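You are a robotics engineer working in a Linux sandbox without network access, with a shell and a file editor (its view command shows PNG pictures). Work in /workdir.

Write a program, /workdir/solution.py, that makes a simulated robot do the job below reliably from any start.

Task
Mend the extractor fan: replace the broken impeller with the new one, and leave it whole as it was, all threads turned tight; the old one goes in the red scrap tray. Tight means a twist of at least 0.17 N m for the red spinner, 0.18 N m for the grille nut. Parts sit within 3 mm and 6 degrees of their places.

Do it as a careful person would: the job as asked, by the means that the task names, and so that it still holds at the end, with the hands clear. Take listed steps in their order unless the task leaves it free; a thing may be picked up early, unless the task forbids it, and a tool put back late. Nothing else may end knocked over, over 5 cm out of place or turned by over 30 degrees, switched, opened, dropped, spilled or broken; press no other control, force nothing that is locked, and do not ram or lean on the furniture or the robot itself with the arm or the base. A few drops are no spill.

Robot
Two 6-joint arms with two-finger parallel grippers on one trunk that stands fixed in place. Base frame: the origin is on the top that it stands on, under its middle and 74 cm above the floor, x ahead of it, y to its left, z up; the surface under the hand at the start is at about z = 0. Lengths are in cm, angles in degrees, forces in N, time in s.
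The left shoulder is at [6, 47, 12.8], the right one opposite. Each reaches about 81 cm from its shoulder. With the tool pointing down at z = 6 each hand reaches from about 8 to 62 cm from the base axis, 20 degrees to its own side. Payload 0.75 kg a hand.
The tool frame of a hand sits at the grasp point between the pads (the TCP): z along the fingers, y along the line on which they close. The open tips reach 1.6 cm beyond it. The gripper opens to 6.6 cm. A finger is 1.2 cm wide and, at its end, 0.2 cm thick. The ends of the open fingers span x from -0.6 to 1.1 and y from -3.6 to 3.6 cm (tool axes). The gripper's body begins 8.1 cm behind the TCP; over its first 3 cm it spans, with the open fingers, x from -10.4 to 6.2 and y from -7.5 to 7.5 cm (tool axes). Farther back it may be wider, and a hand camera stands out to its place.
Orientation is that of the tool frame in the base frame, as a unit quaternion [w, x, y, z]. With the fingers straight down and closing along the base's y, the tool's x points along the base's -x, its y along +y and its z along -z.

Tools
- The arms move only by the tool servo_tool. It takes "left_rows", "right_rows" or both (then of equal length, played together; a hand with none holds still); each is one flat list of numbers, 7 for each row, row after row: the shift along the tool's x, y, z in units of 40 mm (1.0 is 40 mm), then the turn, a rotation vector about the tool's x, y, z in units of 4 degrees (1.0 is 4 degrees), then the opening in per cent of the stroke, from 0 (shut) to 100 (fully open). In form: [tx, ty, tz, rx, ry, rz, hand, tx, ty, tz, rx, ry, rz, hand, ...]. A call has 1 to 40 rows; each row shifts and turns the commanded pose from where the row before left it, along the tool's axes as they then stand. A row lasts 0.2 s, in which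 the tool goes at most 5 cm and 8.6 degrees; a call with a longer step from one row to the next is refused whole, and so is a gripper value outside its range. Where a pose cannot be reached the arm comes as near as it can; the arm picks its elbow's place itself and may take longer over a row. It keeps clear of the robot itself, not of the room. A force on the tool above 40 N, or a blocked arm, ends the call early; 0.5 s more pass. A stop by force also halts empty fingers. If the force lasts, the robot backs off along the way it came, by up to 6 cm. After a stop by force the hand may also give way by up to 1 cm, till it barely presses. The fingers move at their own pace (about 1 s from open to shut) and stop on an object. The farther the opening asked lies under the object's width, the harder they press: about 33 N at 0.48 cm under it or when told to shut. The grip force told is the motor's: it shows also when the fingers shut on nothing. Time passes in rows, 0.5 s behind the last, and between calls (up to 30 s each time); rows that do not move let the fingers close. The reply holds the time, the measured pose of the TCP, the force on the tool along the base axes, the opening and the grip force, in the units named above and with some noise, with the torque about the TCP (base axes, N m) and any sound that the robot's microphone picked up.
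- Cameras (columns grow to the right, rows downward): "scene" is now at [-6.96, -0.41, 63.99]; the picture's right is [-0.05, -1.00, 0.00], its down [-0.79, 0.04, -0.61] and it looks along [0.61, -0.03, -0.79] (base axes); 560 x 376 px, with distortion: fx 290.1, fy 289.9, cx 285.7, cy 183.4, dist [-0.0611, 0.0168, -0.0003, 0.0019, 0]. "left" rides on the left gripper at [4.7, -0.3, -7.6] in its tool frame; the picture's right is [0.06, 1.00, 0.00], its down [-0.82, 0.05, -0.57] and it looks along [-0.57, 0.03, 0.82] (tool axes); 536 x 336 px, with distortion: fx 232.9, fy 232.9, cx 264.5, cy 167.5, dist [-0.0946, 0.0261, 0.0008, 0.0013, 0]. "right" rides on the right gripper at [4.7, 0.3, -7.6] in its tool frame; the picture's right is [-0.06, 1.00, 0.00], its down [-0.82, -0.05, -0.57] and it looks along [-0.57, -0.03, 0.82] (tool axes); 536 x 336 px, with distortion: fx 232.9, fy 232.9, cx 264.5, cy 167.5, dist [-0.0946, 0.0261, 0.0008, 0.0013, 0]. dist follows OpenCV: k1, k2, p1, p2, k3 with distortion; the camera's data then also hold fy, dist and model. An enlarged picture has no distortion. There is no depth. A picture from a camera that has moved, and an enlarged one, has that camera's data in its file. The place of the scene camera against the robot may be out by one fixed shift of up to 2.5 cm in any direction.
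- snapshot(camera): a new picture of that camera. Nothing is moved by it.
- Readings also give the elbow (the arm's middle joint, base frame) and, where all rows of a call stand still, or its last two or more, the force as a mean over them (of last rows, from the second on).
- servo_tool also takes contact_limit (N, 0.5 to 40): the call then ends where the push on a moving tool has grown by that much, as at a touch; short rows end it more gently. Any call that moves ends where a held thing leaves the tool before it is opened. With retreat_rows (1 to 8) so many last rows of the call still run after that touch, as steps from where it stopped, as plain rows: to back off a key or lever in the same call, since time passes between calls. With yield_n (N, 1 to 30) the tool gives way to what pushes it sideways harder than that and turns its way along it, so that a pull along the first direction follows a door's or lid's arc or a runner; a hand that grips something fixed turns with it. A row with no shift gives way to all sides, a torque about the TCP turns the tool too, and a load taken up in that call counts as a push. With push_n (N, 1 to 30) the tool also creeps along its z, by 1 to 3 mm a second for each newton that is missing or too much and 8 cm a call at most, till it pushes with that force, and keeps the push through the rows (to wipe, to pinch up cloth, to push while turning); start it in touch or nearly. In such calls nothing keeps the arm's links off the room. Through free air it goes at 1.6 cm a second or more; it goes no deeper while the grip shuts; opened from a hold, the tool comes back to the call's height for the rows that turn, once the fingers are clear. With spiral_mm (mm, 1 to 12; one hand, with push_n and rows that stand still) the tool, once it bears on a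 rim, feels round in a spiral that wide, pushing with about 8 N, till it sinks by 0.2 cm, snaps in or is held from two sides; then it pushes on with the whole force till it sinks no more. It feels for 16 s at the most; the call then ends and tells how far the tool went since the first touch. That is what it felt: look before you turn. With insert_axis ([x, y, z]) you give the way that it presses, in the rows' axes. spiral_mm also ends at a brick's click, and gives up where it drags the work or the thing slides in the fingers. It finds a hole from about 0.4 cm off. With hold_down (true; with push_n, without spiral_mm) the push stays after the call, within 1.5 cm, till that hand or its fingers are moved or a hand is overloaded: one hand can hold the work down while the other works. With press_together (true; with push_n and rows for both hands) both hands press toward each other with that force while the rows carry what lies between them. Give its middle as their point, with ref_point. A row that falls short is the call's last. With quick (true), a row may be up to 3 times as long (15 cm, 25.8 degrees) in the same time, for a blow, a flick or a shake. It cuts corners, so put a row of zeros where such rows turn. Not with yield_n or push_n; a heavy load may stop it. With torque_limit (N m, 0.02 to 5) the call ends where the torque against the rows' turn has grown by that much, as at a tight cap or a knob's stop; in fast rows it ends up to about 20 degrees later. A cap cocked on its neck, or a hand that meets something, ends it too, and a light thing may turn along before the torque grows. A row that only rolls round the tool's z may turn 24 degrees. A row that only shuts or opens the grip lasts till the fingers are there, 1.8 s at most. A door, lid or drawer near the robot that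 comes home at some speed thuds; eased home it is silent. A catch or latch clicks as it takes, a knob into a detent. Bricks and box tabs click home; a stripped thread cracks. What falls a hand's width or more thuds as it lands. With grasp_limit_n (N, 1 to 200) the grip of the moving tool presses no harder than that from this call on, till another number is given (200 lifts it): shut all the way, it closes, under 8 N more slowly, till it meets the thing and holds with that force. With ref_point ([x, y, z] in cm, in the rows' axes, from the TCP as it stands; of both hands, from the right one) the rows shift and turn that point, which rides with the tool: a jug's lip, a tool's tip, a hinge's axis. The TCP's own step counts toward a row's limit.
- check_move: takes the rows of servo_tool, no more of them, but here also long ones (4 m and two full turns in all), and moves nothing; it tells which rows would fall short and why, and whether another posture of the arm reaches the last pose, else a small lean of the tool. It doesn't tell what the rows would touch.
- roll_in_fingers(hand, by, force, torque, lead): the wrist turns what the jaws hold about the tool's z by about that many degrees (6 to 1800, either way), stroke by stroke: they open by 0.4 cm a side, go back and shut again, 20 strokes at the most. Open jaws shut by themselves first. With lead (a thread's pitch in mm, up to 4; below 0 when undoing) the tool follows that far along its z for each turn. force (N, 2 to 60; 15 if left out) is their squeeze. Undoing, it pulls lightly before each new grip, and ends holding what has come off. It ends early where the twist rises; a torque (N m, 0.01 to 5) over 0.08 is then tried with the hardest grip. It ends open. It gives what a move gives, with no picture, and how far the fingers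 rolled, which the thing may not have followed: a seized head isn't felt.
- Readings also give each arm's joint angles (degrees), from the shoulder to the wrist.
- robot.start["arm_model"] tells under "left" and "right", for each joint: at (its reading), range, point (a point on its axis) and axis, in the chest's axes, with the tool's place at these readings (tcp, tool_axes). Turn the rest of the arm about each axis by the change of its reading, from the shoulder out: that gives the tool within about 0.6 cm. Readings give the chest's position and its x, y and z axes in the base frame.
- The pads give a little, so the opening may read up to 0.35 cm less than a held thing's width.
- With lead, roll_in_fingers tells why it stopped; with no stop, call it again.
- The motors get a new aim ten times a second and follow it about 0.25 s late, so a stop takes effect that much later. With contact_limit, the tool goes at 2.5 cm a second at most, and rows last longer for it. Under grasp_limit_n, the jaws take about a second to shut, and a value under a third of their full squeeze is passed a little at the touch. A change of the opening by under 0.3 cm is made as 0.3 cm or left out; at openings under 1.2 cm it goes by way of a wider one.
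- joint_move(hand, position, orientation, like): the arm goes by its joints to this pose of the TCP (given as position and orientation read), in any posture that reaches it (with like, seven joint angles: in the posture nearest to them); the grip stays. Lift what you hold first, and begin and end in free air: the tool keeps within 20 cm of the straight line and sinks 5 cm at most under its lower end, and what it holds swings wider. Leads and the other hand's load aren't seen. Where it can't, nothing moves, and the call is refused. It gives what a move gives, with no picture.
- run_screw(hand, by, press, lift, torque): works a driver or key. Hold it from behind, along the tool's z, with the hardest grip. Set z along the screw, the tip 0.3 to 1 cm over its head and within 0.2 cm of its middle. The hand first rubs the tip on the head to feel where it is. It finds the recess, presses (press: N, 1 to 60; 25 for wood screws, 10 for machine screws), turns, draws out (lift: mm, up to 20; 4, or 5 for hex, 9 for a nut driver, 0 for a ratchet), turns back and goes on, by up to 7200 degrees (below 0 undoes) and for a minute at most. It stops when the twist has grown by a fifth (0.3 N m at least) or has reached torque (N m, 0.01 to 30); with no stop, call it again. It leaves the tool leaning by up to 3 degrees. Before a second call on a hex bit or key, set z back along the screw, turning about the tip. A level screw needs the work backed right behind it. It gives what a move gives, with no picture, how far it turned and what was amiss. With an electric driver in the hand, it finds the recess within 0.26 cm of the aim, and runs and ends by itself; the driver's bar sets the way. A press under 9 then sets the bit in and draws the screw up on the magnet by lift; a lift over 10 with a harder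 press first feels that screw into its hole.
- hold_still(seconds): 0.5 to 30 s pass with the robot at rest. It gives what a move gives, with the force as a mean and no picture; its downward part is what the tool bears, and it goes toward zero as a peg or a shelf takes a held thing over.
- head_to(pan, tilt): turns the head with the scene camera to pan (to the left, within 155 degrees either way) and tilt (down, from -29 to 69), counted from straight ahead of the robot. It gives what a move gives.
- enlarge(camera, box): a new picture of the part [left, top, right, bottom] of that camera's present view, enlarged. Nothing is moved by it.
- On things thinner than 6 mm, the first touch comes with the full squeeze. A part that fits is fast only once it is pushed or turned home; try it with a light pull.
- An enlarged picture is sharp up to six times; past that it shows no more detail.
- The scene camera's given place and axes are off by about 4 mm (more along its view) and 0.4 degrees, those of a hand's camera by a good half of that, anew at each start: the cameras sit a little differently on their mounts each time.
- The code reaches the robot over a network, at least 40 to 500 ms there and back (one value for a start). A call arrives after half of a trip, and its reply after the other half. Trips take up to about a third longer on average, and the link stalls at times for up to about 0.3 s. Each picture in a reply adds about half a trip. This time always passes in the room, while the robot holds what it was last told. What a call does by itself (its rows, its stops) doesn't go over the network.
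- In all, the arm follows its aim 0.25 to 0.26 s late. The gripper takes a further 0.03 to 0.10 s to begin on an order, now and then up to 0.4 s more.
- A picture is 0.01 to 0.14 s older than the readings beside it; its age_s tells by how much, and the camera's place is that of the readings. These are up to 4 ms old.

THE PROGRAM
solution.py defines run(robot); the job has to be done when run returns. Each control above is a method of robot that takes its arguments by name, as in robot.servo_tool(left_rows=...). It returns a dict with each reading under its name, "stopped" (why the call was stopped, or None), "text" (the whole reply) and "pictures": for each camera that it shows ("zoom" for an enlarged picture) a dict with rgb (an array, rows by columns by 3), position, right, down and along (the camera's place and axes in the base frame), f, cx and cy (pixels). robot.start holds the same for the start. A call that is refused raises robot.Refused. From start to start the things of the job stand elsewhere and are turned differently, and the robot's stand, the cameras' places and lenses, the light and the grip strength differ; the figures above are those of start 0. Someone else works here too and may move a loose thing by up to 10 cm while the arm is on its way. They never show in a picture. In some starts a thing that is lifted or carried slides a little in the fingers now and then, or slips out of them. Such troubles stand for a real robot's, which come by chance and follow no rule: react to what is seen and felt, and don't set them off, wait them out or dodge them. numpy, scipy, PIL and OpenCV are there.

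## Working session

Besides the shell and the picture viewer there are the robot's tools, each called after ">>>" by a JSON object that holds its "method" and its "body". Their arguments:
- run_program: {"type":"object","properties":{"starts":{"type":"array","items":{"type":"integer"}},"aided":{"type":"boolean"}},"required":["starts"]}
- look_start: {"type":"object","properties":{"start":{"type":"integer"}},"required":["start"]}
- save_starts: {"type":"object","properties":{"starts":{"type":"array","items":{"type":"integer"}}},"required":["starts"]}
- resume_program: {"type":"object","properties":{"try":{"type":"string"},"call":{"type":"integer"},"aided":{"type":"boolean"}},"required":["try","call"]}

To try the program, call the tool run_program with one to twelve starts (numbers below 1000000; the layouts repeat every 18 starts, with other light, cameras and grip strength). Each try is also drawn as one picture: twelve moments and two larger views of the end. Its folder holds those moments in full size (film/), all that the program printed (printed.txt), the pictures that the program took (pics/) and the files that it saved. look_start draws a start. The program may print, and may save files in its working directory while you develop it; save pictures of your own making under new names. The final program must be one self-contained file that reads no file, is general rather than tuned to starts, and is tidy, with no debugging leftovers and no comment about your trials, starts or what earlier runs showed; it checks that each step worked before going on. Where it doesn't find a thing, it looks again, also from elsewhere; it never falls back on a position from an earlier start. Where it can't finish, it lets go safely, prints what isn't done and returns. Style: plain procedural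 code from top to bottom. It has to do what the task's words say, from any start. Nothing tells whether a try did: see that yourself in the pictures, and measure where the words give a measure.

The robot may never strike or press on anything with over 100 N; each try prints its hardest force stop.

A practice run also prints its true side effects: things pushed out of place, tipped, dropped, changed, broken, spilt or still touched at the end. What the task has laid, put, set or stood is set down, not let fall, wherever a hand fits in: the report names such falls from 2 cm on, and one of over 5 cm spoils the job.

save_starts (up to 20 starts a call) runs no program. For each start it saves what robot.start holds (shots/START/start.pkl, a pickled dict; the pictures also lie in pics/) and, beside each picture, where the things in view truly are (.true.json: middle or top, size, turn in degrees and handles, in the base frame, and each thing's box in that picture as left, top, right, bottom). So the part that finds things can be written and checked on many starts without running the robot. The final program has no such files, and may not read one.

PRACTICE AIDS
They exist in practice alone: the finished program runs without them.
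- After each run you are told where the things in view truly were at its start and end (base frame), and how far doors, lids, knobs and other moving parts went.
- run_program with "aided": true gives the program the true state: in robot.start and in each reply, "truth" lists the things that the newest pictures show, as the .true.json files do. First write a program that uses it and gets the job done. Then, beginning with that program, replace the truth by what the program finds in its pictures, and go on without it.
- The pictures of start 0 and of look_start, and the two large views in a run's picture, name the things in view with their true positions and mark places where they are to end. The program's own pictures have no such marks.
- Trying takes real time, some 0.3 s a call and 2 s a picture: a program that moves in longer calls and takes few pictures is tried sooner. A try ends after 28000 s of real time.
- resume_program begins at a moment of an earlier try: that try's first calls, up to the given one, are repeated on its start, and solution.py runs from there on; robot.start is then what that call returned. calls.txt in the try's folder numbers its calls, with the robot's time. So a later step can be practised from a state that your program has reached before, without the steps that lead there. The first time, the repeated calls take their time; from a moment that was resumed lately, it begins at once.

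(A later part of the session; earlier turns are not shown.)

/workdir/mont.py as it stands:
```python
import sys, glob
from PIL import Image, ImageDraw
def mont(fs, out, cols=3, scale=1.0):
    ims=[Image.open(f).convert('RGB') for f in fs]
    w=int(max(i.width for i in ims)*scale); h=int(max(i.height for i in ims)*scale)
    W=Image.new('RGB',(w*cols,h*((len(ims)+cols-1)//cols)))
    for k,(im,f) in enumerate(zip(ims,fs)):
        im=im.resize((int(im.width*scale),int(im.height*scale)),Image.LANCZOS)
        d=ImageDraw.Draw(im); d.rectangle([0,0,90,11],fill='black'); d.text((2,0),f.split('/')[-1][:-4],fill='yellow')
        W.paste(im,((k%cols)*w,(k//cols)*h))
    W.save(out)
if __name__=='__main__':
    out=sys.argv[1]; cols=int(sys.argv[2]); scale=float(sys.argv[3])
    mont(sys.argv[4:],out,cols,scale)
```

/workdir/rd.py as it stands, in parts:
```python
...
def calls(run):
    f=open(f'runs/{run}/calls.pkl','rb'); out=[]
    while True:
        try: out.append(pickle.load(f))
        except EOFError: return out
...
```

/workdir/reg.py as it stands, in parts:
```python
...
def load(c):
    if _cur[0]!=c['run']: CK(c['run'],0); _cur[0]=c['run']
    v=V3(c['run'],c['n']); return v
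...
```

>>> {"method": "run_program", "body": {"starts": [224,225,226,227,228,229,230,231,232,233,234,235]}}

```text
start 224: the program ran to its end; ended at 2267 s after 1262 calls; force stops 0; side effects: none; picture: runs/029_start224/film.png
truly, at the start (base frame, cm): extractor fan housing middle [31.1, 4.9, 5.8], turned -78.0 degrees; new impeller middle [23.0, -12.9, 2.0], turned -90.0 degrees; dust filter middle [31.1, 4.9, 8.2], turned -78.0 degrees; fan grille middle [31.1, 4.9, 9.2], turned -78.0 degrees; grille nut middle [29.8, 11.1, 10.3], turned -78.0 degrees; grille nut middle [32.4, -1.4, 10.3], turned -78.0 degrees; red scrap tray top [33.5, -23.8, 1.1], turned -90.0 degrees; red scrap tray middle [33.5, -23.8, 1.8], turned -90.0 degrees; grey work board middle [27.5, 3.2, 0.8], turned -90.0 degrees; leaflet middle [52.5, 12.5, 13.3], turned -90.0 degrees
truly, at the end (base frame, cm): extractor fan housing middle [31.1, 4.9, 5.8], turned -78.0 degrees; dust filter middle [31.1, 4.9, 8.2], turned -78.0 degrees; fan grille middle [31.0, 4.9, 9.2], turned -78.0 degrees; grille nut middle [29.8, 11.1, 10.3], turned -163.0 degrees; grille nut middle [32.4, -1.4, 10.3], turned -109.0 degrees; broken impeller middle [33.4, -23.5, 2.4], turned 37.0 degrees; red scrap tray top [33.4, -23.7, 1.1], turned -90.0 degrees; red scrap tray middle [33.4, -23.7, 1.8], turned -90.0 degrees; orange t-shirt middle [33.3, 53.4, 3.8], its own corners (two of the hem, then the upper outer ends) [[27.3, 52.9, 0.5], [31.7, 53.2, 0.5], [36.5, 43.3, 0.5], [28.8, 60.9, 0.7]], the middle of its top edge [42.1, 52.3, 0.5], 21% lying open; white laundry tray middle [33.0, 52.5, 2.3], turned -90.0 degrees; grey work board middle [27.3, 3.3, 0.8], turned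 -90.0 degrees; leaflet middle [52.5, 12.5, 13.3], turned -90.0 degrees; purple towel middle [54.9, 48.8, 2.2], its own corners [[57.3, 59.2, 0.3], [50.3, 45.5, 0.3], [52.7, 34.6, 0.3], [63.5, 57.3, 0.3]], 23% lying open
Twist on the spinner, stroke by stroke: 0.09, 0.29 N m.
Twist on the grille nut, stroke by stroke: 0.12, 0.29, 0.29 N m.
Twist on the grille nut, stroke by stroke: 0.11, 0.21, 0.30, 0.30 N m.
The fan is mended.

start 225: the program ran to its end; ended at 2628 s after 1406 calls; force stops 0; side effects: none; picture: runs/029_start225/film.png
truly, at the start (base frame, cm): extractor fan housing middle [20.4, 3.3, 5.8], turned -132.0 degrees; new impeller middle [23.0, -12.9, 2.0], turned -90.0 degrees; dust filter middle [20.4, 3.3, 8.2], turned -132.0 degrees; fan grille middle [20.4, 3.3, 9.2], turned -132.0 degrees; grille nut middle [24.8, 8.0, 10.3], turned -132.0 degrees; grille nut middle [16.1, -1.4, 10.3], turned -132.0 degrees; red scrap tray top [33.5, -23.8, 1.1], turned -90.0 degrees; leaflet middle [52.5, 12.5, 13.3], turned -90.0 degrees; red scrap tray middle [33.5, -23.8, 1.8], turned -90.0 degrees; grey work board middle [27.5, 3.2, 0.8], turned -90.0 degrees
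truly, at the end (base frame, cm): extractor fan housing middle [20.6, 3.2, 5.8], turned -131.0 degrees; dust filter middle [20.6, 3.3, 8.2], turned -130.0 degrees; fan grille middle [20.6, 3.4, 9.2], turned -131.0 degrees; grille nut middle [24.8, 8.1, 10.3], turned 128.0 degrees; grille nut middle [16.4, -1.6, 10.3], turned 130.0 degrees; broken impeller middle [33.4, -23.5, 2.4], turned 69.0 degrees; red scrap tray top [33.3, -23.7, 1.1], turned -90.0 degrees; red scrap tray middle [33.3, -23.7, 1.8], turned -90.0 degrees; orange t-shirt middle [33.3, 53.4, 3.8], its own corners (two of the hem, then the upper outer ends) [[27.4, 52.8, 0.5], [31.7, 53.2, 0.5], [36.5, 43.3, 0.5], [28.8, 60.9, 0.7]], the middle of its top edge [42.1, 52.3, 0.5], 21% lying open; white laundry tray middle [33.0, 52.5, 2.3], turned -90.0 degrees; grey work board middle [27.3, 3.3, 0.8], turned -90.0 degrees; leaflet middle [52.5, 12.5, 13.3], turned -90.0 degrees; purple towel middle [54.9, 48.8, 2.2], its own corners [[57.3, 59.2, 0.3], [50.3, 45.5, 0.3], [52.7, 34.6, 0.3], [63.5, 57.3, 0.3]], 23% lying open
Mishap: the grille has slipped out of the fingers
Twist on the spinner, stroke by stroke: 0.32 N m.
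Twist on the grille nut, stroke by stroke: 0.06, 0.17, 0.31, 0.31 N m.
Twist on the grille nut, stroke by stroke: 0.03, 0.20, 0.29, 0.31 N m.
The fan is mended.

start 226: the program ran to its end; ended at 2336 s after 1341 calls; force stops 0; side effects: none; picture: runs/029_start226/film.png
truly, at the start (base frame, cm): extractor fan housing middle [28.8, 8.1, 5.8], turned -79.0 degrees; new impeller middle [33.1, -9.9, 2.0], turned -5.0 degrees; dust filter middle [28.8, 8.1, 8.2], turned -79.0 degrees; fan grille middle [28.8, 8.1, 9.2], turned -79.0 degrees; grille nut middle [27.6, 14.4, 10.3], turned -79.0 degrees; grille nut middle [30.0, 1.8, 10.3], turned -79.0 degrees; red scrap tray top [33.5, -23.8, 1.1], turned -90.0 degrees; leaflet middle [52.5, 12.5, 13.3], turned -90.0 degrees; grey work board middle [27.5, 3.2, 0.8], turned -90.0 degrees; red scrap tray middle [33.5, -23.8, 1.8], turned -90.0 degrees; orange t-shirt middle [33.3, 53.4, 3.8], its own corners (two of the hem, then the upper outer ends) [[27.4, 52.8, 0.5], [31.7, 53.2, 0.5], [36.5, 43.3, 0.5], [28.8, 60.9, 0.7]], the middle of its top edge [42.1, 52.3, 0.5], 21% lying open
truly, at the end (base frame, cm): extractor fan housing middle [28.8, 8.1, 5.8], turned -78.0 degrees; dust filter middle [28.8, 8.0, 8.2], turned -78.0 degrees; fan grille middle [28.8, 8.1, 9.2], turned -79.0 degrees; grille nut middle [27.5, 14.3, 10.3], turned 127.0 degrees; grille nut middle [30.1, 1.8, 10.3], turned -161.0 degrees; broken impeller middle [33.8, -23.4, 2.4], turned 64.0 degrees; red scrap tray top [33.4, -23.7, 1.1], turned -90.0 degrees; red scrap tray middle [33.4, -23.7, 1.8], turned -90.0 degrees; orange t-shirt middle [33.3, 53.4, 3.8], its own corners (two of the hem, then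 the upper outer ends) [[27.4, 52.8, 0.5], [31.7, 53.2, 0.5], [36.5, 43.3, 0.5], [28.8, 60.9, 0.7]], the middle of its top edge [42.1, 52.3, 0.5], 21% lying open; white laundry tray middle [33.0, 52.5, 2.3], turned -90.0 degrees; grey work board middle [27.3, 3.3, 0.8], turned -90.0 degrees; leaflet middle [52.5, 12.5, 13.3], turned -90.0 degrees; purple towel middle [54.9, 48.8, 2.2], its own corners [[57.3, 59.2, 0.3], [50.3, 45.5, 0.3], [52.7, 34.6, 0.3], [63.5, 57.3, 0.3]], 23% lying open
Twist on the spinner, stroke by stroke: 0.21, 0.29 N m.
Twist on the grille nut, stroke by stroke: 0.11, 0.27, 0.30 N m.
Twist on the grille nut, stroke by stroke: 0.03, 0.10, 0.32, 0.31 N m.
The fan is mended.

start 227: the program ran to its end; ended at 2023 s after 1293 calls; force stops 0; side effects: none; picture: runs/029_start227/film.png
truly, at the start (base frame, cm): extractor fan housing middle [29.7, 4.9, 5.8], turned -70.0 degrees; new impeller middle [23.0, -12.9, 2.0], turned -90.0 degrees; dust filter middle [29.7, 4.9, 8.2], turned -70.0 degrees; fan grille middle [29.7, 4.9, 9.2], turned -70.0 degrees; grille nut middle [27.5, 10.9, 10.3], turned -70.0 degrees; grille nut middle [32.0, -1.1, 10.3], turned -70.0 degrees; red scrap tray top [33.5, -23.8, 1.1], turned -90.0 degrees; red scrap tray middle [33.5, -23.8, 1.8], turned -90.0 degrees; grey work board middle [27.5, 3.2, 0.8], turned -90.0 degrees; leaflet middle [53.2, 12.4, 13.3], turned -89.0 degrees
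truly, at the end (base frame, cm): extractor fan housing middle [30.0, 5.0, 5.8], turned -70.0 degrees; dust filter middle [30.0, 4.9, 8.2], turned -69.0 degrees; fan grille middle [29.9, 5.0, 9.2], turned -70.0 degrees; grille nut middle [27.8, 11.0, 10.3], turned 167.0 degrees; grille nut middle [32.3, -1.0, 10.3], turned -149.0 degrees; broken impeller middle [33.6, -22.9, 2.4], turned 125.0 degrees; red scrap tray top [33.4, -23.8, 1.1], turned -90.0 degrees; red scrap tray middle [33.4, -23.8, 1.8], turned -90.0 degrees; orange t-shirt middle [33.3, 53.4, 3.8], its own corners (two of the hem, then the upper outer ends) [[27.4, 52.8, 0.5], [31.7, 53.2, 0.5], [36.5, 43.3, 0.5], [28.8, 60.9, 0.7]], the middle of its top edge [42.1, 52.3, 0.5], 21% lying open; white laundry tray middle [33.0, 52.5, 2.3], turned -90.0 degrees; grey work board middle [27.4, 3.2, 0.8], turned -90.0 degrees; leaflet middle [53.2, 12.4, 13.3], turned -89.0 degrees; purple towel middle [54.9, 48.8, 2.2], its own corners [[57.3, 59.2, 0.3], [50.3, 45.5, 0.3], [52.7, 34.6, 0.3], [63.5, 57.3, 0.3]], 23% lying open
Twist on the spinner, stroke by stroke: 0.17, 0.31 N m.
Twist on the grille nut, stroke by stroke: 0.07, 0.21, 0.26, 0.31 N m.
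Twist on the grille nut, stroke by stroke: 0.03, 0.17, 0.29, 0.36 N m.
The fan is mended.

start 228: the program ran to its end; ended at 2327 s after 1348 calls; force stops 0; side effects: none; picture: runs/029_start228/film.png
truly, at the start (base frame, cm): extractor fan housing middle [36.7, 2.7, 5.8], turned -82.0 degrees; new impeller middle [27.2, -14.8, 2.0], turned 82.0 degrees; dust filter middle [36.7, 2.7, 8.2], turned -82.0 degrees; fan grille middle [36.7, 2.7, 9.2], turned -82.0 degrees; grille nut middle [35.8, 9.0, 10.3], turned -82.0 degrees; grille nut middle [37.6, -3.7, 10.3], turned -82.0 degrees; red scrap tray top [38.5, -33.8, 1.1], turned -90.0 degrees; grey work board middle [32.5, -6.8, 0.8], turned -90.0 degrees; leaflet middle [57.5, 2.5, 13.3], turned -90.0 degrees; red scrap tray middle [38.5, -33.8, 1.8], turned -90.0 degrees; orange t-shirt middle [38.3, 43.4, 3.8], its own corners (two of the hem, then the upper outer ends) [[32.4, 42.8, 0.5], [36.7, 43.2, 0.5], [41.5, 33.3, 0.5], [33.8, 50.9, 0.7]], the middle of its top edge [47.1, 42.3, 0.5], 21% lying open; white laundry tray middle [38.0, 42.5, 2.3], turned -90.0 degrees
truly, at the end (base frame, cm): extractor fan housing middle [36.9, 2.6, 5.8], turned -82.0 degrees; dust filter middle [36.8, 2.7, 8.2], turned -81.0 degrees; fan grille middle [36.9, 2.8, 9.2], turned -82.0 degrees; grille nut middle [36.0, 9.0, 10.3], turned -172.0 degrees; grille nut middle [37.8, -3.7, 10.3], turned -160.0 degrees; broken impeller middle [38.7, -33.2, 2.4], turned 41.0 degrees; red scrap tray top [38.4, -33.8, 1.1], turned -90.0 degrees; orange t-shirt middle [38.3, 43.4, 3.8], its own corners (two of the hem, then the upper outer ends) [[32.4, 42.8, 0.5], [36.7, 43.2, 0.5], [41.5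, 33.3, 0.5], [33.8, 50.9, 0.7]], the middle of its top edge [47.1, 42.3, 0.5], 21% lying open; red scrap tray middle [38.4, -33.8, 1.8], turned -90.0 degrees; white laundry tray middle [38.0, 42.5, 2.3], turned -90.0 degrees; grey work board middle [32.4, -6.8, 0.8], turned -90.0 degrees; purple towel middle [59.9, 38.8, 2.2], its own corners [[62.3, 49.2, 0.3], [55.3, 35.5, 0.3], [57.7, 24.6, 0.3], [68.5, 47.3, 0.3]], 23% lying open
Twist on the spinner, stroke by stroke: 0.12, 0.30 N m.
Twist on the grille nut, stroke by stroke: 0.10, 0.26, 0.30 N m.
Twist on the grille nut, stroke by stroke: 0.07, 0.23, 0.30 N m.
The fan is mended.

start 229: the program ran to its end; ended at 1922 s after 1220 calls; force stops 0; side effects: none; picture: runs/029_start229/film.png
truly, at the start (base frame, cm): extractor fan housing middle [21.5, 3.1, 5.8], turned -46.0 degrees; new impeller middle [21.8, -13.8, 2.0], turned -90.0 degrees; dust filter middle [21.5, 3.1, 8.2], turned -46.0 degrees; fan grille middle [21.5, 3.1, 9.2], turned -46.0 degrees; grille nut middle [17.1, 7.7, 10.3], turned -46.0 degrees; grille nut middle [26.0, -1.5, 10.3], turned -46.0 degrees; red scrap tray top [32.2, -24.8, 1.1], turned -90.0 degrees; leaflet middle [53.1, 11.9, 13.3], turned -92.0 degrees; red scrap tray middle [32.2, -24.8, 1.8], turned -90.0 degrees; grey work board middle [26.4, 2.3, 0.8], turned -90.0 degrees
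truly, at the end (base frame, cm): extractor fan housing middle [21.6, 3.0, 5.8], turned -47.0 degrees; dust filter middle [21.6, 3.0, 8.2], turned -47.0 degrees; fan grille middle [21.4, 3.0, 9.2], turned -47.0 degrees; grille nut middle [17.3, 7.7, 10.3], turned -114.0 degrees; grille nut middle [25.9, -1.7, 10.3], turned -105.0 degrees; broken impeller middle [31.4, -24.6, 2.4], turned 66.0 degrees; red scrap tray top [32.1, -24.8, 1.1], turned -90.0 degrees; red scrap tray middle [32.1, -24.8, 1.8], turned -90.0 degrees; orange t-shirt middle [33.3, 53.4, 3.8], its own corners (two of the hem, then the upper outer ends) [[27.3, 52.9, 0.5], [31.7, 53.2, 0.5], [36.5, 43.3, 0.5], [28.8, 60.9, 0.7]], the middle of its top edge [42.1, 52.3, 0.5], 21% lying open; white laundry tray middle [33.0, 52.5, 2.3], turned -90.0 degrees; grey work board middle [26.3, 2.3, 0.8], turned -90.0 degrees; leaflet middle [53.1, 11.9, 13.3], turned -92.0 degrees; purple towel middle [54.9, 48.8, 2.2], its own corners [[57.3, 59.2, 0.3], [50.3, 45.5, 0.3], [52.7, 34.6, 0.3], [63.5, 57.3, 0.3]], 23% lying open
Twist on the spinner, stroke by stroke: 0.30 N m.
Twist on the grille nut, stroke by stroke: 0.08, 0.22, 0.30, 0.30 N m.
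Twist on the grille nut, stroke by stroke: 0.08, 0.23, 0.30 N m.
The fan is mended.

start 230: the program ran to its end; ended at 2079 s after 1282 calls; force stops 0; side effects: none; picture: runs/029_start230/film.png
truly, at the start (base frame, cm): extractor fan housing middle [22.5, 0.6, 5.8], turned -74.0 degrees; new impeller middle [21.5, -15.0, 2.0], turned -90.0 degrees; dust filter middle [22.5, 0.6, 8.2], turned -74.0 degrees; fan grille middle [22.5, 0.6, 9.2], turned -74.0 degrees; grille nut middle [20.7, 6.7, 10.3], turned -74.0 degrees; grille nut middle [24.3, -5.5, 10.3], turned -74.0 degrees; red scrap tray top [31.9, -26.0, 1.1], turned -90.0 degrees; leaflet middle [52.5, 12.5, 13.3], turned -90.0 degrees; red scrap tray middle [31.9, -26.0, 1.8], turned -90.0 degrees; grey work board middle [26.1, 1.1, 0.8], turned -90.0 degrees
truly, at the end (base frame, cm): extractor fan housing middle [22.6, 0.3, 5.8], turned -73.0 degrees; dust filter middle [22.6, 0.4, 8.2], turned -72.0 degrees; fan grille middle [22.4, 0.4, 9.2], turned -73.0 degrees; grille nut middle [20.8, 6.5, 10.3], turned 134.0 degrees; grille nut middle [24.4, -5.8, 10.3], turned -149.0 degrees; broken impeller middle [31.6, -25.9, 2.4], turned 58.0 degrees; red scrap tray top [31.8, -25.9, 1.1], turned -90.0 degrees; red scrap tray middle [31.8, -25.9, 1.8], turned -90.0 degrees; orange t-shirt middle [33.3, 53.4, 3.8], its own corners (two of the hem, then the upper outer ends) [[27.4, 52.8, 0.5], [31.7, 53.2, 0.5], [36.5, 43.3, 0.5], [28.8, 60.9, 0.7]], the middle of its top edge [42.1, 52.3, 0.5], 21% lying open; white laundry tray middle [33.0, 52.5, 2.3], turned -90.0 degrees; leaflet middle [52.5, 12.5, 13.3], turned -90.0 degrees; grey work board middle [25.9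, 1.1, 0.8], turned -90.0 degrees; purple towel middle [54.9, 48.8, 2.2], its own corners [[57.3, 59.2, 0.3], [50.3, 45.5, 0.3], [52.7, 34.6, 0.3], [63.5, 57.3, 0.3]], 23% lying open
Twist on the spinner, stroke by stroke: 0.24, 0.36 N m.
Twist on the grille nut, stroke by stroke: 0.10, 0.23, 0.29 N m.
Twist on the grille nut, stroke by stroke: 0.04, 0.09, 0.28, 0.32 N m.
The fan is mended.

start 231: the program ran to its end; ended at 2173 s after 1255 calls; force stops 0; side effects: none; picture: runs/029_start231/film.png
truly, at the start (base frame, cm): extractor fan housing middle [22.2, 6.4, 5.8], turned -110.0 degrees; new impeller middle [22.5, -13.4, 2.0], turned -89.0 degrees; dust filter middle [22.2, 6.4, 8.2], turned -110.0 degrees; fan grille middle [22.2, 6.4, 9.2], turned -110.0 degrees; grille nut middle [24.4, 12.4, 10.3], turned -110.0 degrees; grille nut middle [19.9, 0.4, 10.3], turned -110.0 degrees; red scrap tray top [33.1, -24.2, 1.1], turned -89.0 degrees; leaflet middle [52.5, 12.5, 13.3], turned -90.0 degrees; red scrap tray middle [33.1, -24.2, 1.8], turned -89.0 degrees; grey work board middle [26.8, 2.7, 0.8], turned -89.0 degrees; orange t-shirt middle [33.3, 53.4, 3.8], its own corners (two of the hem, then the upper outer ends) [[27.4, 52.8, 0.5], [31.7, 53.2, 0.5], [36.5, 43.3, 0.5], [28.8, 60.9, 0.7]], the middle of its top edge [42.1, 52.3, 0.5], 21% lying open; white laundry tray middle [33.0, 52.5, 2.3], turned -90.0 degrees
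truly, at the end (base frame, cm): extractor fan housing middle [22.4, 6.3, 5.8], turned -110.0 degrees; dust filter middle [22.4, 6.3, 8.2], turned -110.0 degrees; fan grille middle [22.3, 6.4, 9.2], turned -110.0 degrees; grille nut middle [24.5, 12.3, 10.3], turned 126.0 degrees; grille nut middle [20.2, 0.3, 10.3], turned 152.0 degrees; broken impeller middle [33.4, -24.0, 2.4], turned 58.0 degrees; red scrap tray top [33.0, -24.2, 1.1], turned -89.0 degrees; red scrap tray middle [33.0, -24.2, 1.8], turned -89.0 degrees; orange t-shirt middle [33.3, 53.4, 3.8], its own corners (two of the hem, then the upper outer ends) [[27.4, 52.8, 0.5], [31.7, 53.2, 0.5], [36.5, 43.3, 0.5], [28.8, 60.9, 0.7]], the middle of its top edge [42.1, 52.3, 0.5], 21% lying open; white laundry tray middle [33.0, 52.5, 2.3], turned -90.0 degrees; grey work board middle [26.7, 2.7, 0.8], turned -89.0 degrees; leaflet middle [52.5, 12.5, 13.3], turned -90.0 degrees; purple towel middle [54.9, 48.8, 2.2], its own corners [[57.3, 59.2, 0.3], [50.3, 45.5, 0.3], [52.7, 34.6, 0.3], [63.5, 57.3, 0.3]], 23% lying open
Twist on the spinner, stroke by stroke: 0.33 N m.
Twist on the grille nut, stroke by stroke: 0.07, 0.20, 0.30, 0.29 N m.
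Twist on the grille nut, stroke by stroke: 0.05, 0.11, 0.28, 0.29 N m.
The fan is mended.

start 232: the program ran to its end; ended at 2243 s after 1251 calls; force stops 0; side effects: none; picture: runs/029_start232/film.png
truly, at the start (base frame, cm): extractor fan housing middle [30.1, 17.7, 5.8], turned -103.0 degrees; new impeller middle [20.3, -7.7, 2.0], turned -140.0 degrees; dust filter middle [30.1, 17.7, 8.2], turned -103.0 degrees; fan grille middle [30.1, 17.7, 9.2], turned -103.0 degrees; grille nut middle [31.6, 23.9, 10.3], turned -103.0 degrees; grille nut middle [28.6, 11.5, 10.3], turned -103.0 degrees; red scrap tray top [33.5, -23.8, 1.1], turned -90.0 degrees; grey work board middle [27.5, 3.2, 0.8], turned -90.0 degrees; leaflet middle [52.5, 12.5, 13.3], turned -90.0 degrees; orange t-shirt middle [33.3, 53.4, 3.8], its own corners (two of the hem, then the upper outer ends) [[27.4, 52.8, 0.5], [31.7, 53.2, 0.5], [36.5, 43.3, 0.5], [28.8, 60.9, 0.7]], the middle of its top edge [42.1, 52.3, 0.5], 21% lying open; red scrap tray middle [33.5, -23.8, 1.8], turned -90.0 degrees; white laundry tray middle [33.0, 52.5, 2.3], turned -90.0 degrees; purple towel middle [54.9, 48.8, 2.2], its own corners [[57.3, 59.2, 0.3], [50.3, 45.5, 0.3], [52.7, 34.6, 0.3], [63.5, 57.3, 0.3]], 23% lying open
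truly, at the end (base frame, cm): extractor fan housing middle [30.3, 18.0, 5.8], turned -103.0 degrees; dust filter middle [30.2, 18.0, 8.2], turned -102.0 degrees; fan grille middle [30.2, 17.9, 9.2], turned -104.0 degrees; grille nut middle [31.7, 24.2, 10.3], turned 125.0 degrees; grille nut middle [28.8, 11.8, 10.3], turned 125.0 degrees; broken impeller middle [33.2, -23.6, 2.4], turned 72.0 degrees; red scrap tray top [33.4, -23.8, 1.1], turned -90.0 degrees; red scrap tray middle [33.4, -23.8, 1.8], turned -90.0 degrees; orange t-shirt middle [33.3, 53.4, 3.8], its own corners (two of the hem, then the upper outer ends) [[27.4, 52.8, 0.5], [31.7, 53.2, 0.5], [36.5, 43.3, 0.5], [28.8, 60.9, 0.7]], the middle of its top edge [42.1, 52.3, 0.5], 21% lying open; white laundry tray middle [33.0, 52.5, 2.3], turned -90.0 degrees; grey work board middle [27.4, 3.2, 0.8], turned -90.0 degrees; leaflet middle [52.5, 12.5, 13.3], turned -90.0 degrees; purple towel middle [54.9, 48.8, 2.2], its own corners [[57.3, 59.2, 0.3], [50.3, 45.5, 0.3], [52.7, 34.6, 0.3], [63.5, 57.3, 0.3]], 23% lying open
Twist on the spinner, stroke by stroke: 0.20, 0.32 N m.
Twist on the grille nut, stroke by stroke: 0.09, 0.23, 0.30 N m.
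Twist on the grille nut, stroke by stroke: 0.07, 0.15, 0.29, 0.30 N m.
The fan is mended.

start 233: the program ran to its end; ended at 2069 s after 1363 calls; force stops 0; side effects: none; picture: runs/029_start233/film.png
truly, at the start (base frame, cm): extractor fan housing middle [29.1, 11.6, 5.8], turned -72.0 degrees; new impeller middle [27.7, -6.6, 2.0], turned 79.0 degrees; dust filter middle [29.1, 11.6, 8.2], turned -72.0 degrees; fan grille middle [29.1, 11.6, 9.2], turned -72.0 degrees; grille nut middle [27.1, 17.7, 10.3], turned -72.0 degrees; grille nut middle [31.1, 5.6, 10.3], turned -72.0 degrees; red scrap tray top [30.6, -24.5, 1.1], turned -92.0 degrees; red scrap tray middle [30.6, -24.5, 1.8], turned -92.0 degrees; grey work board middle [25.6, 2.7, 0.8], turned -92.0 degrees; leaflet middle [52.5, 12.5, 13.3], turned -90.0 degrees; orange t-shirt middle [33.3, 53.4, 3.8], its own corners (two of the hem, then the upper outer ends) [[27.4, 52.8, 0.5], [31.7, 53.2, 0.5], [36.5, 43.3, 0.5], [28.8, 60.9, 0.7]], the middle of its top edge [42.1, 52.3, 0.5], 21% lying open; white laundry tray middle [33.0, 52.5, 2.3], turned -90.0 degrees
truly, at the end (base frame, cm): extractor fan housing middle [29.2, 11.5, 5.8], turned -72.0 degrees; dust filter middle [29.1, 11.4, 8.2], turned -72.0 degrees; fan grille middle [29.3, 11.6, 9.2], turned -72.0 degrees; grille nut middle [27.2, 17.5, 10.3], turned 158.0 degrees; grille nut middle [31.1, 5.4, 10.3], turned -168.0 degrees; broken impeller middle [30.9, -24.3, 2.4], turned 48.0 degrees; red scrap tray top [30.5, -24.5, 1.1], turned -92.0 degrees; red scrap tray middle [30.5, -24.5, 1.8], turned -92.0 degrees; orange t-shirt middle [33.3, 53.4, 3.8], its own corners (two of the hem,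 then the upper outer ends) [[27.4, 52.8, 0.5], [31.7, 53.2, 0.5], [36.5, 43.3, 0.5], [28.8, 60.9, 0.7]], the middle of its top edge [42.1, 52.3, 0.5], 21% lying open; white laundry tray middle [33.0, 52.5, 2.3], turned -90.0 degrees; grey work board middle [25.5, 2.7, 0.8], turned -92.0 degrees; leaflet middle [52.5, 12.5, 13.3], turned -90.0 degrees; purple towel middle [54.9, 48.8, 2.2], its own corners [[57.3, 59.2, 0.3], [50.3, 45.5, 0.3], [52.7, 34.6, 0.3], [63.5, 57.3, 0.3]], 23% lying open
Twist on the spinner, stroke by stroke: 0.27, 0.30 N m.
Twist on the grille nut, stroke by stroke: 0.12, 0.26, 0.30 N m.
Twist on the grille nut, stroke by stroke: 0.04, 0.18, 0.28, 0.31 N m.
The fan is mended.

start 234: the program ran to its end; ended at 2197 s after 1370 calls; force stops 0; side effects: none; picture: runs/029_start234/film.png
truly, at the start (base frame, cm): extractor fan housing middle [35.6, 2.5, 5.8], turned -100.0 degrees; new impeller middle [28.0, -17.9, 2.0], turned -90.0 degrees; dust filter middle [35.6, 2.5, 8.2], turned -100.0 degrees; fan grille middle [35.6, 2.5, 9.2], turned -100.0 degrees; grille nut middle [36.7, 8.8, 10.3], turned -100.0 degrees; grille nut middle [34.5, -3.8, 10.3], turned -100.0 degrees; red scrap tray top [38.5, -28.8, 1.1], turned -90.0 degrees; grey work board middle [32.5, -1.8, 0.8], turned -90.0 degrees; leaflet middle [57.5, 7.5, 13.3], turned -90.0 degrees; red scrap tray middle [38.5, -28.8, 1.8], turned -90.0 degrees; orange t-shirt middle [38.3, 48.4, 3.8], its own corners (two of the hem, then the upper outer ends) [[32.4, 47.8, 0.5], [36.7, 48.2, 0.5], [41.5, 38.3, 0.5], [33.8, 55.9, 0.7]], the middle of its top edge [47.1, 47.3, 0.5], 21% lying open; white laundry tray middle [38.0, 47.5, 2.3], turned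 -90.0 degrees
truly, at the end (base frame, cm): extractor fan housing middle [35.7, 2.3, 5.8], turned -100.0 degrees; dust filter middle [35.8, 2.4, 8.2], turned -98.0 degrees; fan grille middle [35.6, 2.5, 9.2], turned -100.0 degrees; grille nut middle [36.8, 8.6, 10.3], turned 140.0 degrees; grille nut middle [34.6, -4.0, 10.3], turned 117.0 degrees; broken impeller middle [38.9, -28.6, 2.4], turned 49.0 degrees; red scrap tray top [38.3, -28.8, 1.1], turned -90.0 degrees; red scrap tray middle [38.3, -28.8, 1.8], turned -90.0 degrees; orange t-shirt middle [38.3, 48.4, 3.8], its own corners (two of the hem, then the upper outer ends) [[32.4, 47.8, 0.5], [36.7, 48.2, 0.5], [41.5, 38.3, 0.5], [33.8, 55.9, 0.7]], the middle of its top edge [47.1, 47.3, 0.5], 21% lying open; white laundry tray middle [38.0, 47.5, 2.3], turned -90.0 degrees; grey work board middle [32.3, -1.8, 0.8], turned -90.0 degrees; purple towel middle [59.9, 43.8, 2.2], its own corners [[62.3, 54.2, 0.3], [55.3, 40.5, 0.3], [57.7, 29.6, 0.3], [68.5, 52.3, 0.3]], 23% lying open; leaflet middle [57.5, 7.5, 13.3], turned -90.0 degrees
Twist on the spinner, stroke by stroke: 0.21, 0.34 N m.
Twist on the grille nut, stroke by stroke: 0.04, 0.21, 0.29, 0.32 N m.
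Twist on the grille nut, stroke by stroke: 0.07, 0.21, 0.29, 0.32 N m.
The fan is mended.

start 235: the program ran to its end; ended at 1945 s after 1287 calls; force stops 0; side effects: none; picture: runs/029_start235/film.png
truly, at the start (base frame, cm): extractor fan housing middle [31.0, 0.3, 5.8], turned -75.0 degrees; new impeller middle [22.1, -14.7, 2.0], turned -91.0 degrees; dust filter middle [31.0, 0.3, 8.2], turned -75.0 degrees; fan grille middle [31.0, 0.3, 9.2], turned -75.0 degrees; grille nut middle [29.4, 6.4, 10.3], turned -75.0 degrees; grille nut middle [32.7, -5.9, 10.3], turned -75.0 degrees; red scrap tray top [32.5, -25.8, 1.1], turned -91.0 degrees; red scrap tray middle [32.5, -25.8, 1.8], turned -91.0 degrees; grey work board middle [26.8, 1.3, 0.8], turned -91.0 degrees; leaflet middle [52.5, 12.5, 13.3], turned -90.0 degrees
truly, at the end (base frame, cm): extractor fan housing middle [30.7, 0.1, 5.8], turned -75.0 degrees; dust filter middle [30.6, 0.1, 8.2], turned -75.0 degrees; fan grille middle [30.7, 0.2, 9.2], turned -75.0 degrees; grille nut middle [29.0, 6.3, 10.3], turned -168.0 degrees; grille nut middle [32.3, -6.1, 10.3], turned -172.0 degrees; broken impeller middle [32.2, -25.8, 2.4], turned 56.0 degrees; red scrap tray top [32.3, -25.7, 1.1], turned -91.0 degrees; red scrap tray middle [32.3, -25.7, 1.8], turned -91.0 degrees; orange t-shirt middle [33.3, 53.4, 3.8], its own corners (two of the hem, then the upper outer ends) [[27.4, 52.8, 0.5], [31.7, 53.2, 0.5], [36.5, 43.3, 0.5], [28.8, 60.9, 0.7]], the middle of its top edge [42.1, 52.3, 0.5], 21% lying open; white laundry tray middle [33.0, 52.5, 2.3], turned -90.0 degrees; grey work board middle [26.7, 1.3, 0.8], turned -91.0 degrees; leaflet middle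 [52.5, 12.5, 13.3], turned -90.0 degrees; purple towel middle [54.9, 48.8, 2.2], its own corners [[57.3, 59.2, 0.3], [50.3, 45.5, 0.3], [52.7, 34.6, 0.3], [63.5, 57.3, 0.3]], 23% lying open
Twist on the spinner, stroke by stroke: 0.17, 0.32 N m.
Twist on the grille nut, stroke by stroke: 0.13, 0.29, 0.32 N m.
Twist on the grille nut, stroke by stroke: 0.11, 0.25, 0.30 N m.
The fan is mended.
```

```bash
cd /workdir; python3 tmp/hidden.py 029
```

```text
(no output)
```

View /workdir/tmp/hidden.png

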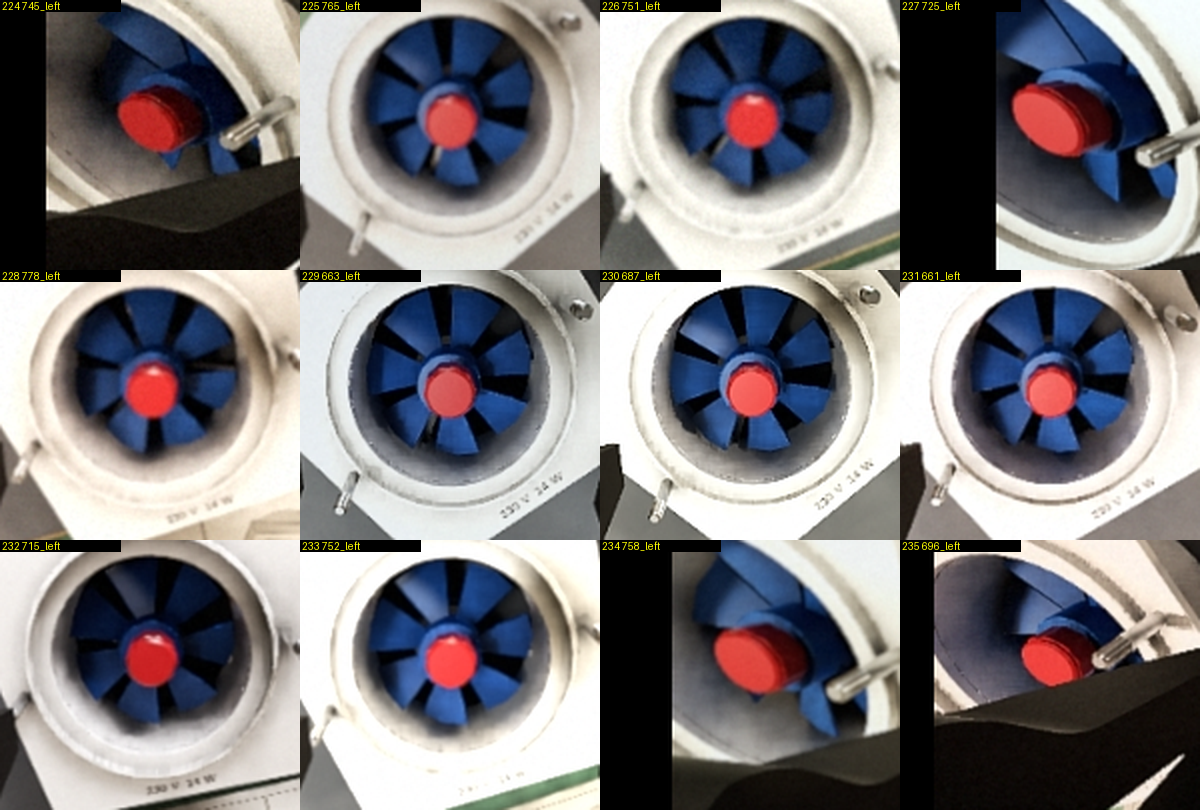

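View /workdir/runs/029_start225/film.png

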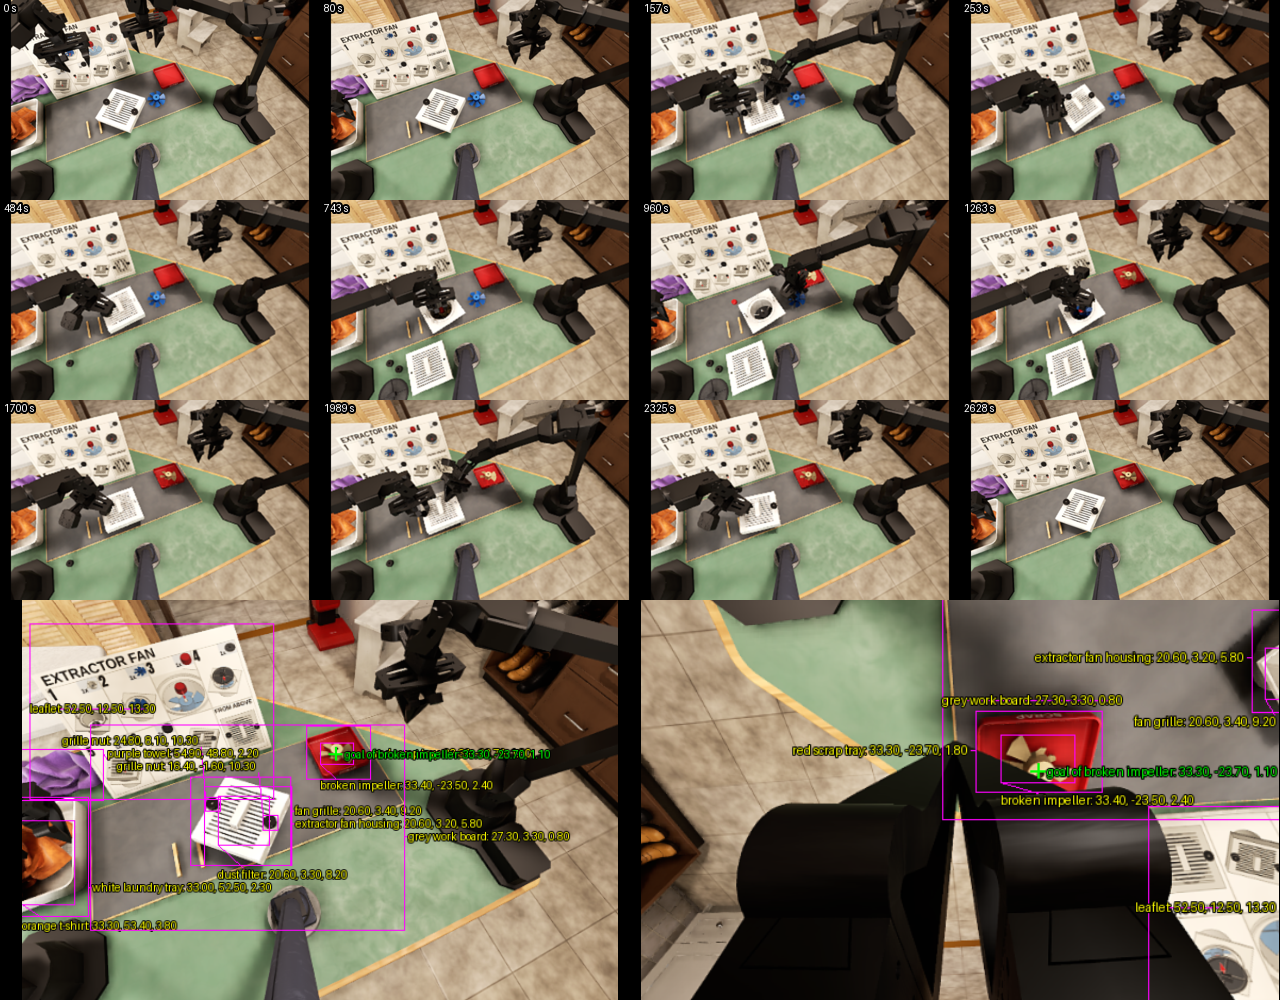

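```bash
cd /workdir; python3 - <<'EOF'
import glob, json
from mont import mont
t={int(l.split()[0]):float(l.split()[1]) for l in open('runs/029_start225/calls.txt') if l.split()[0].isdigit()}
fs=sorted(glob.glob('runs/029_start225/pics/*.png'), key=lambda f:int(f.split('/')[-1].split('_')[0]))
sel=[f for f in fs if 520<t.get(int(f.split('/')[-1].split('_')[0]),0)<660]
print([(f.split('/')[-1], t[int(f.split('/')[-1].split('_')[0])]) for f in sel])
mont(sel[:16],'tmp/a.png',4,0.58)
EOF
cmp solution.py tmp/solution_029.py && cmp solution.py runs/029_start235/solution.py && echo same; grep -n -E "open\(|pickle|truth|import |sleep" solution.py; grep -n -i -E "start [0-9]|trial|run [0-9]|debug|todo" solution.py; grep -n "print(" solution.py; wc -l solution.py
```

```text
[('258_left.png', 534.9), ('266_left.png', 551.4), ('272_left.png', 563.8), ('282_left.png', 585.2), ('292_left.png', 605.9), ('297_left.png', 617.3), ('304_left.png', 638.5), ('312_left.png', 651.6)]
same
2:from types import SimpleNamespace
4:import cv2
5:import numpy as np
6:from scipy.spatial.transform import Rotation
1494:            print('Mishap: %s' % trouble)
1695:    print('Twist on the %s, stroke by stroke: %s N m.' % (thing.name, ', '.join('%.2f' % felt for felt in twists)))
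1830:            print('The %s hand could not get clear: %s' % (hand, trouble))
1839:            print('Mishap: %s' % trouble)
1862:        print('The fan is mended.')
1864:        print('Stopped: %s.  Not done: %s.' % (trouble, ', '.join(undone)))
1864 solution.py
```

View /workdir/tmp/a.png

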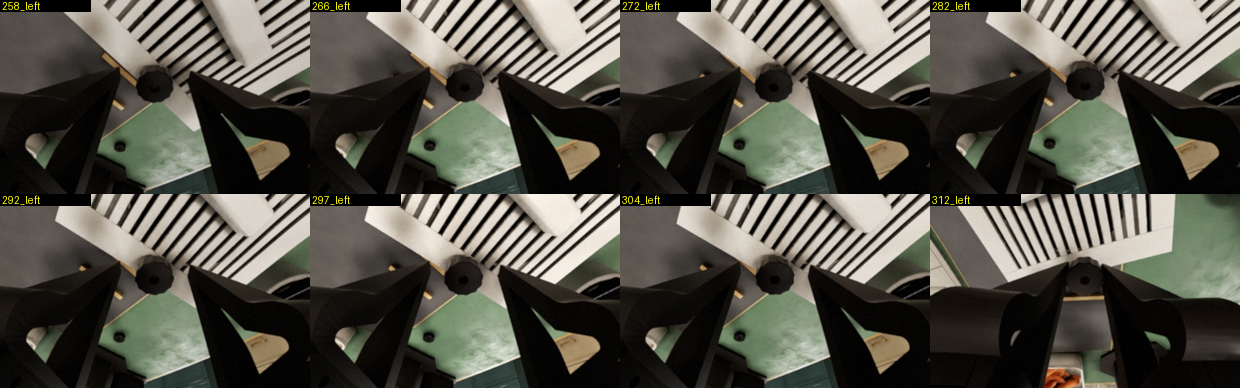

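```bash
cd /workdir; python3 - <<'EOF'
import glob, json
from mont import mont
fs=sorted(glob.glob('runs/029_start225/pics/*.png'), key=lambda f:int(f.split('/')[-1].split('_')[0]))
sel=[f for f in fs if int(f.split('/')[-1].split('_')[0])>312][:16]
print([(f.split('/')[-1], [round(v) for v in json.load(open(f[:-4]+'.json'))['position']]) for f in sel])
mont(sel,'tmp/a.png',4,0.58)
EOF
```

```text
[('316_left.png', [6, 32, 12]), ('317_zoom.png', [6, 32, 12]), ('328_left.png', [16, 8, 29]), ('330_left.png', [17, 3, 22]), ('341_left.png', [15, 10, 31]), ('343_left.png', [14, 10, 38]), ('346_left.png', [17, 3, 22]), ('359_left.png', [-2, 15, 14]), ('369_left.png', [17, 8, 29]), ('371_left.png', [20, 9, 20]), ('380_left.png', [-2, 35, 12]), ('392_left.png', [17, 8, 29]), ('394_left.png', [18, 6, 18]), ('400_left.png', [17, 4, 15]), ('409_left.png', [17, 4, 15]), ('419_left.png', [25, 1, 14])]
```

View /workdir/tmp/a.png

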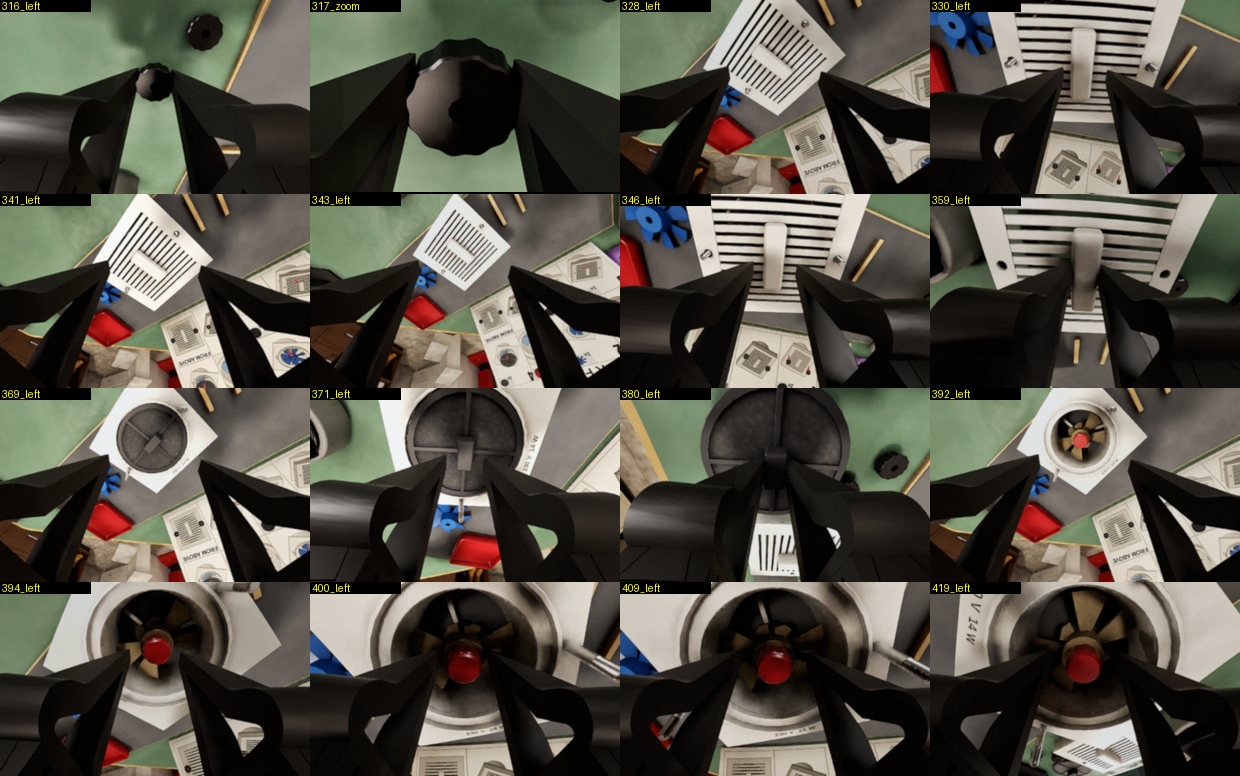

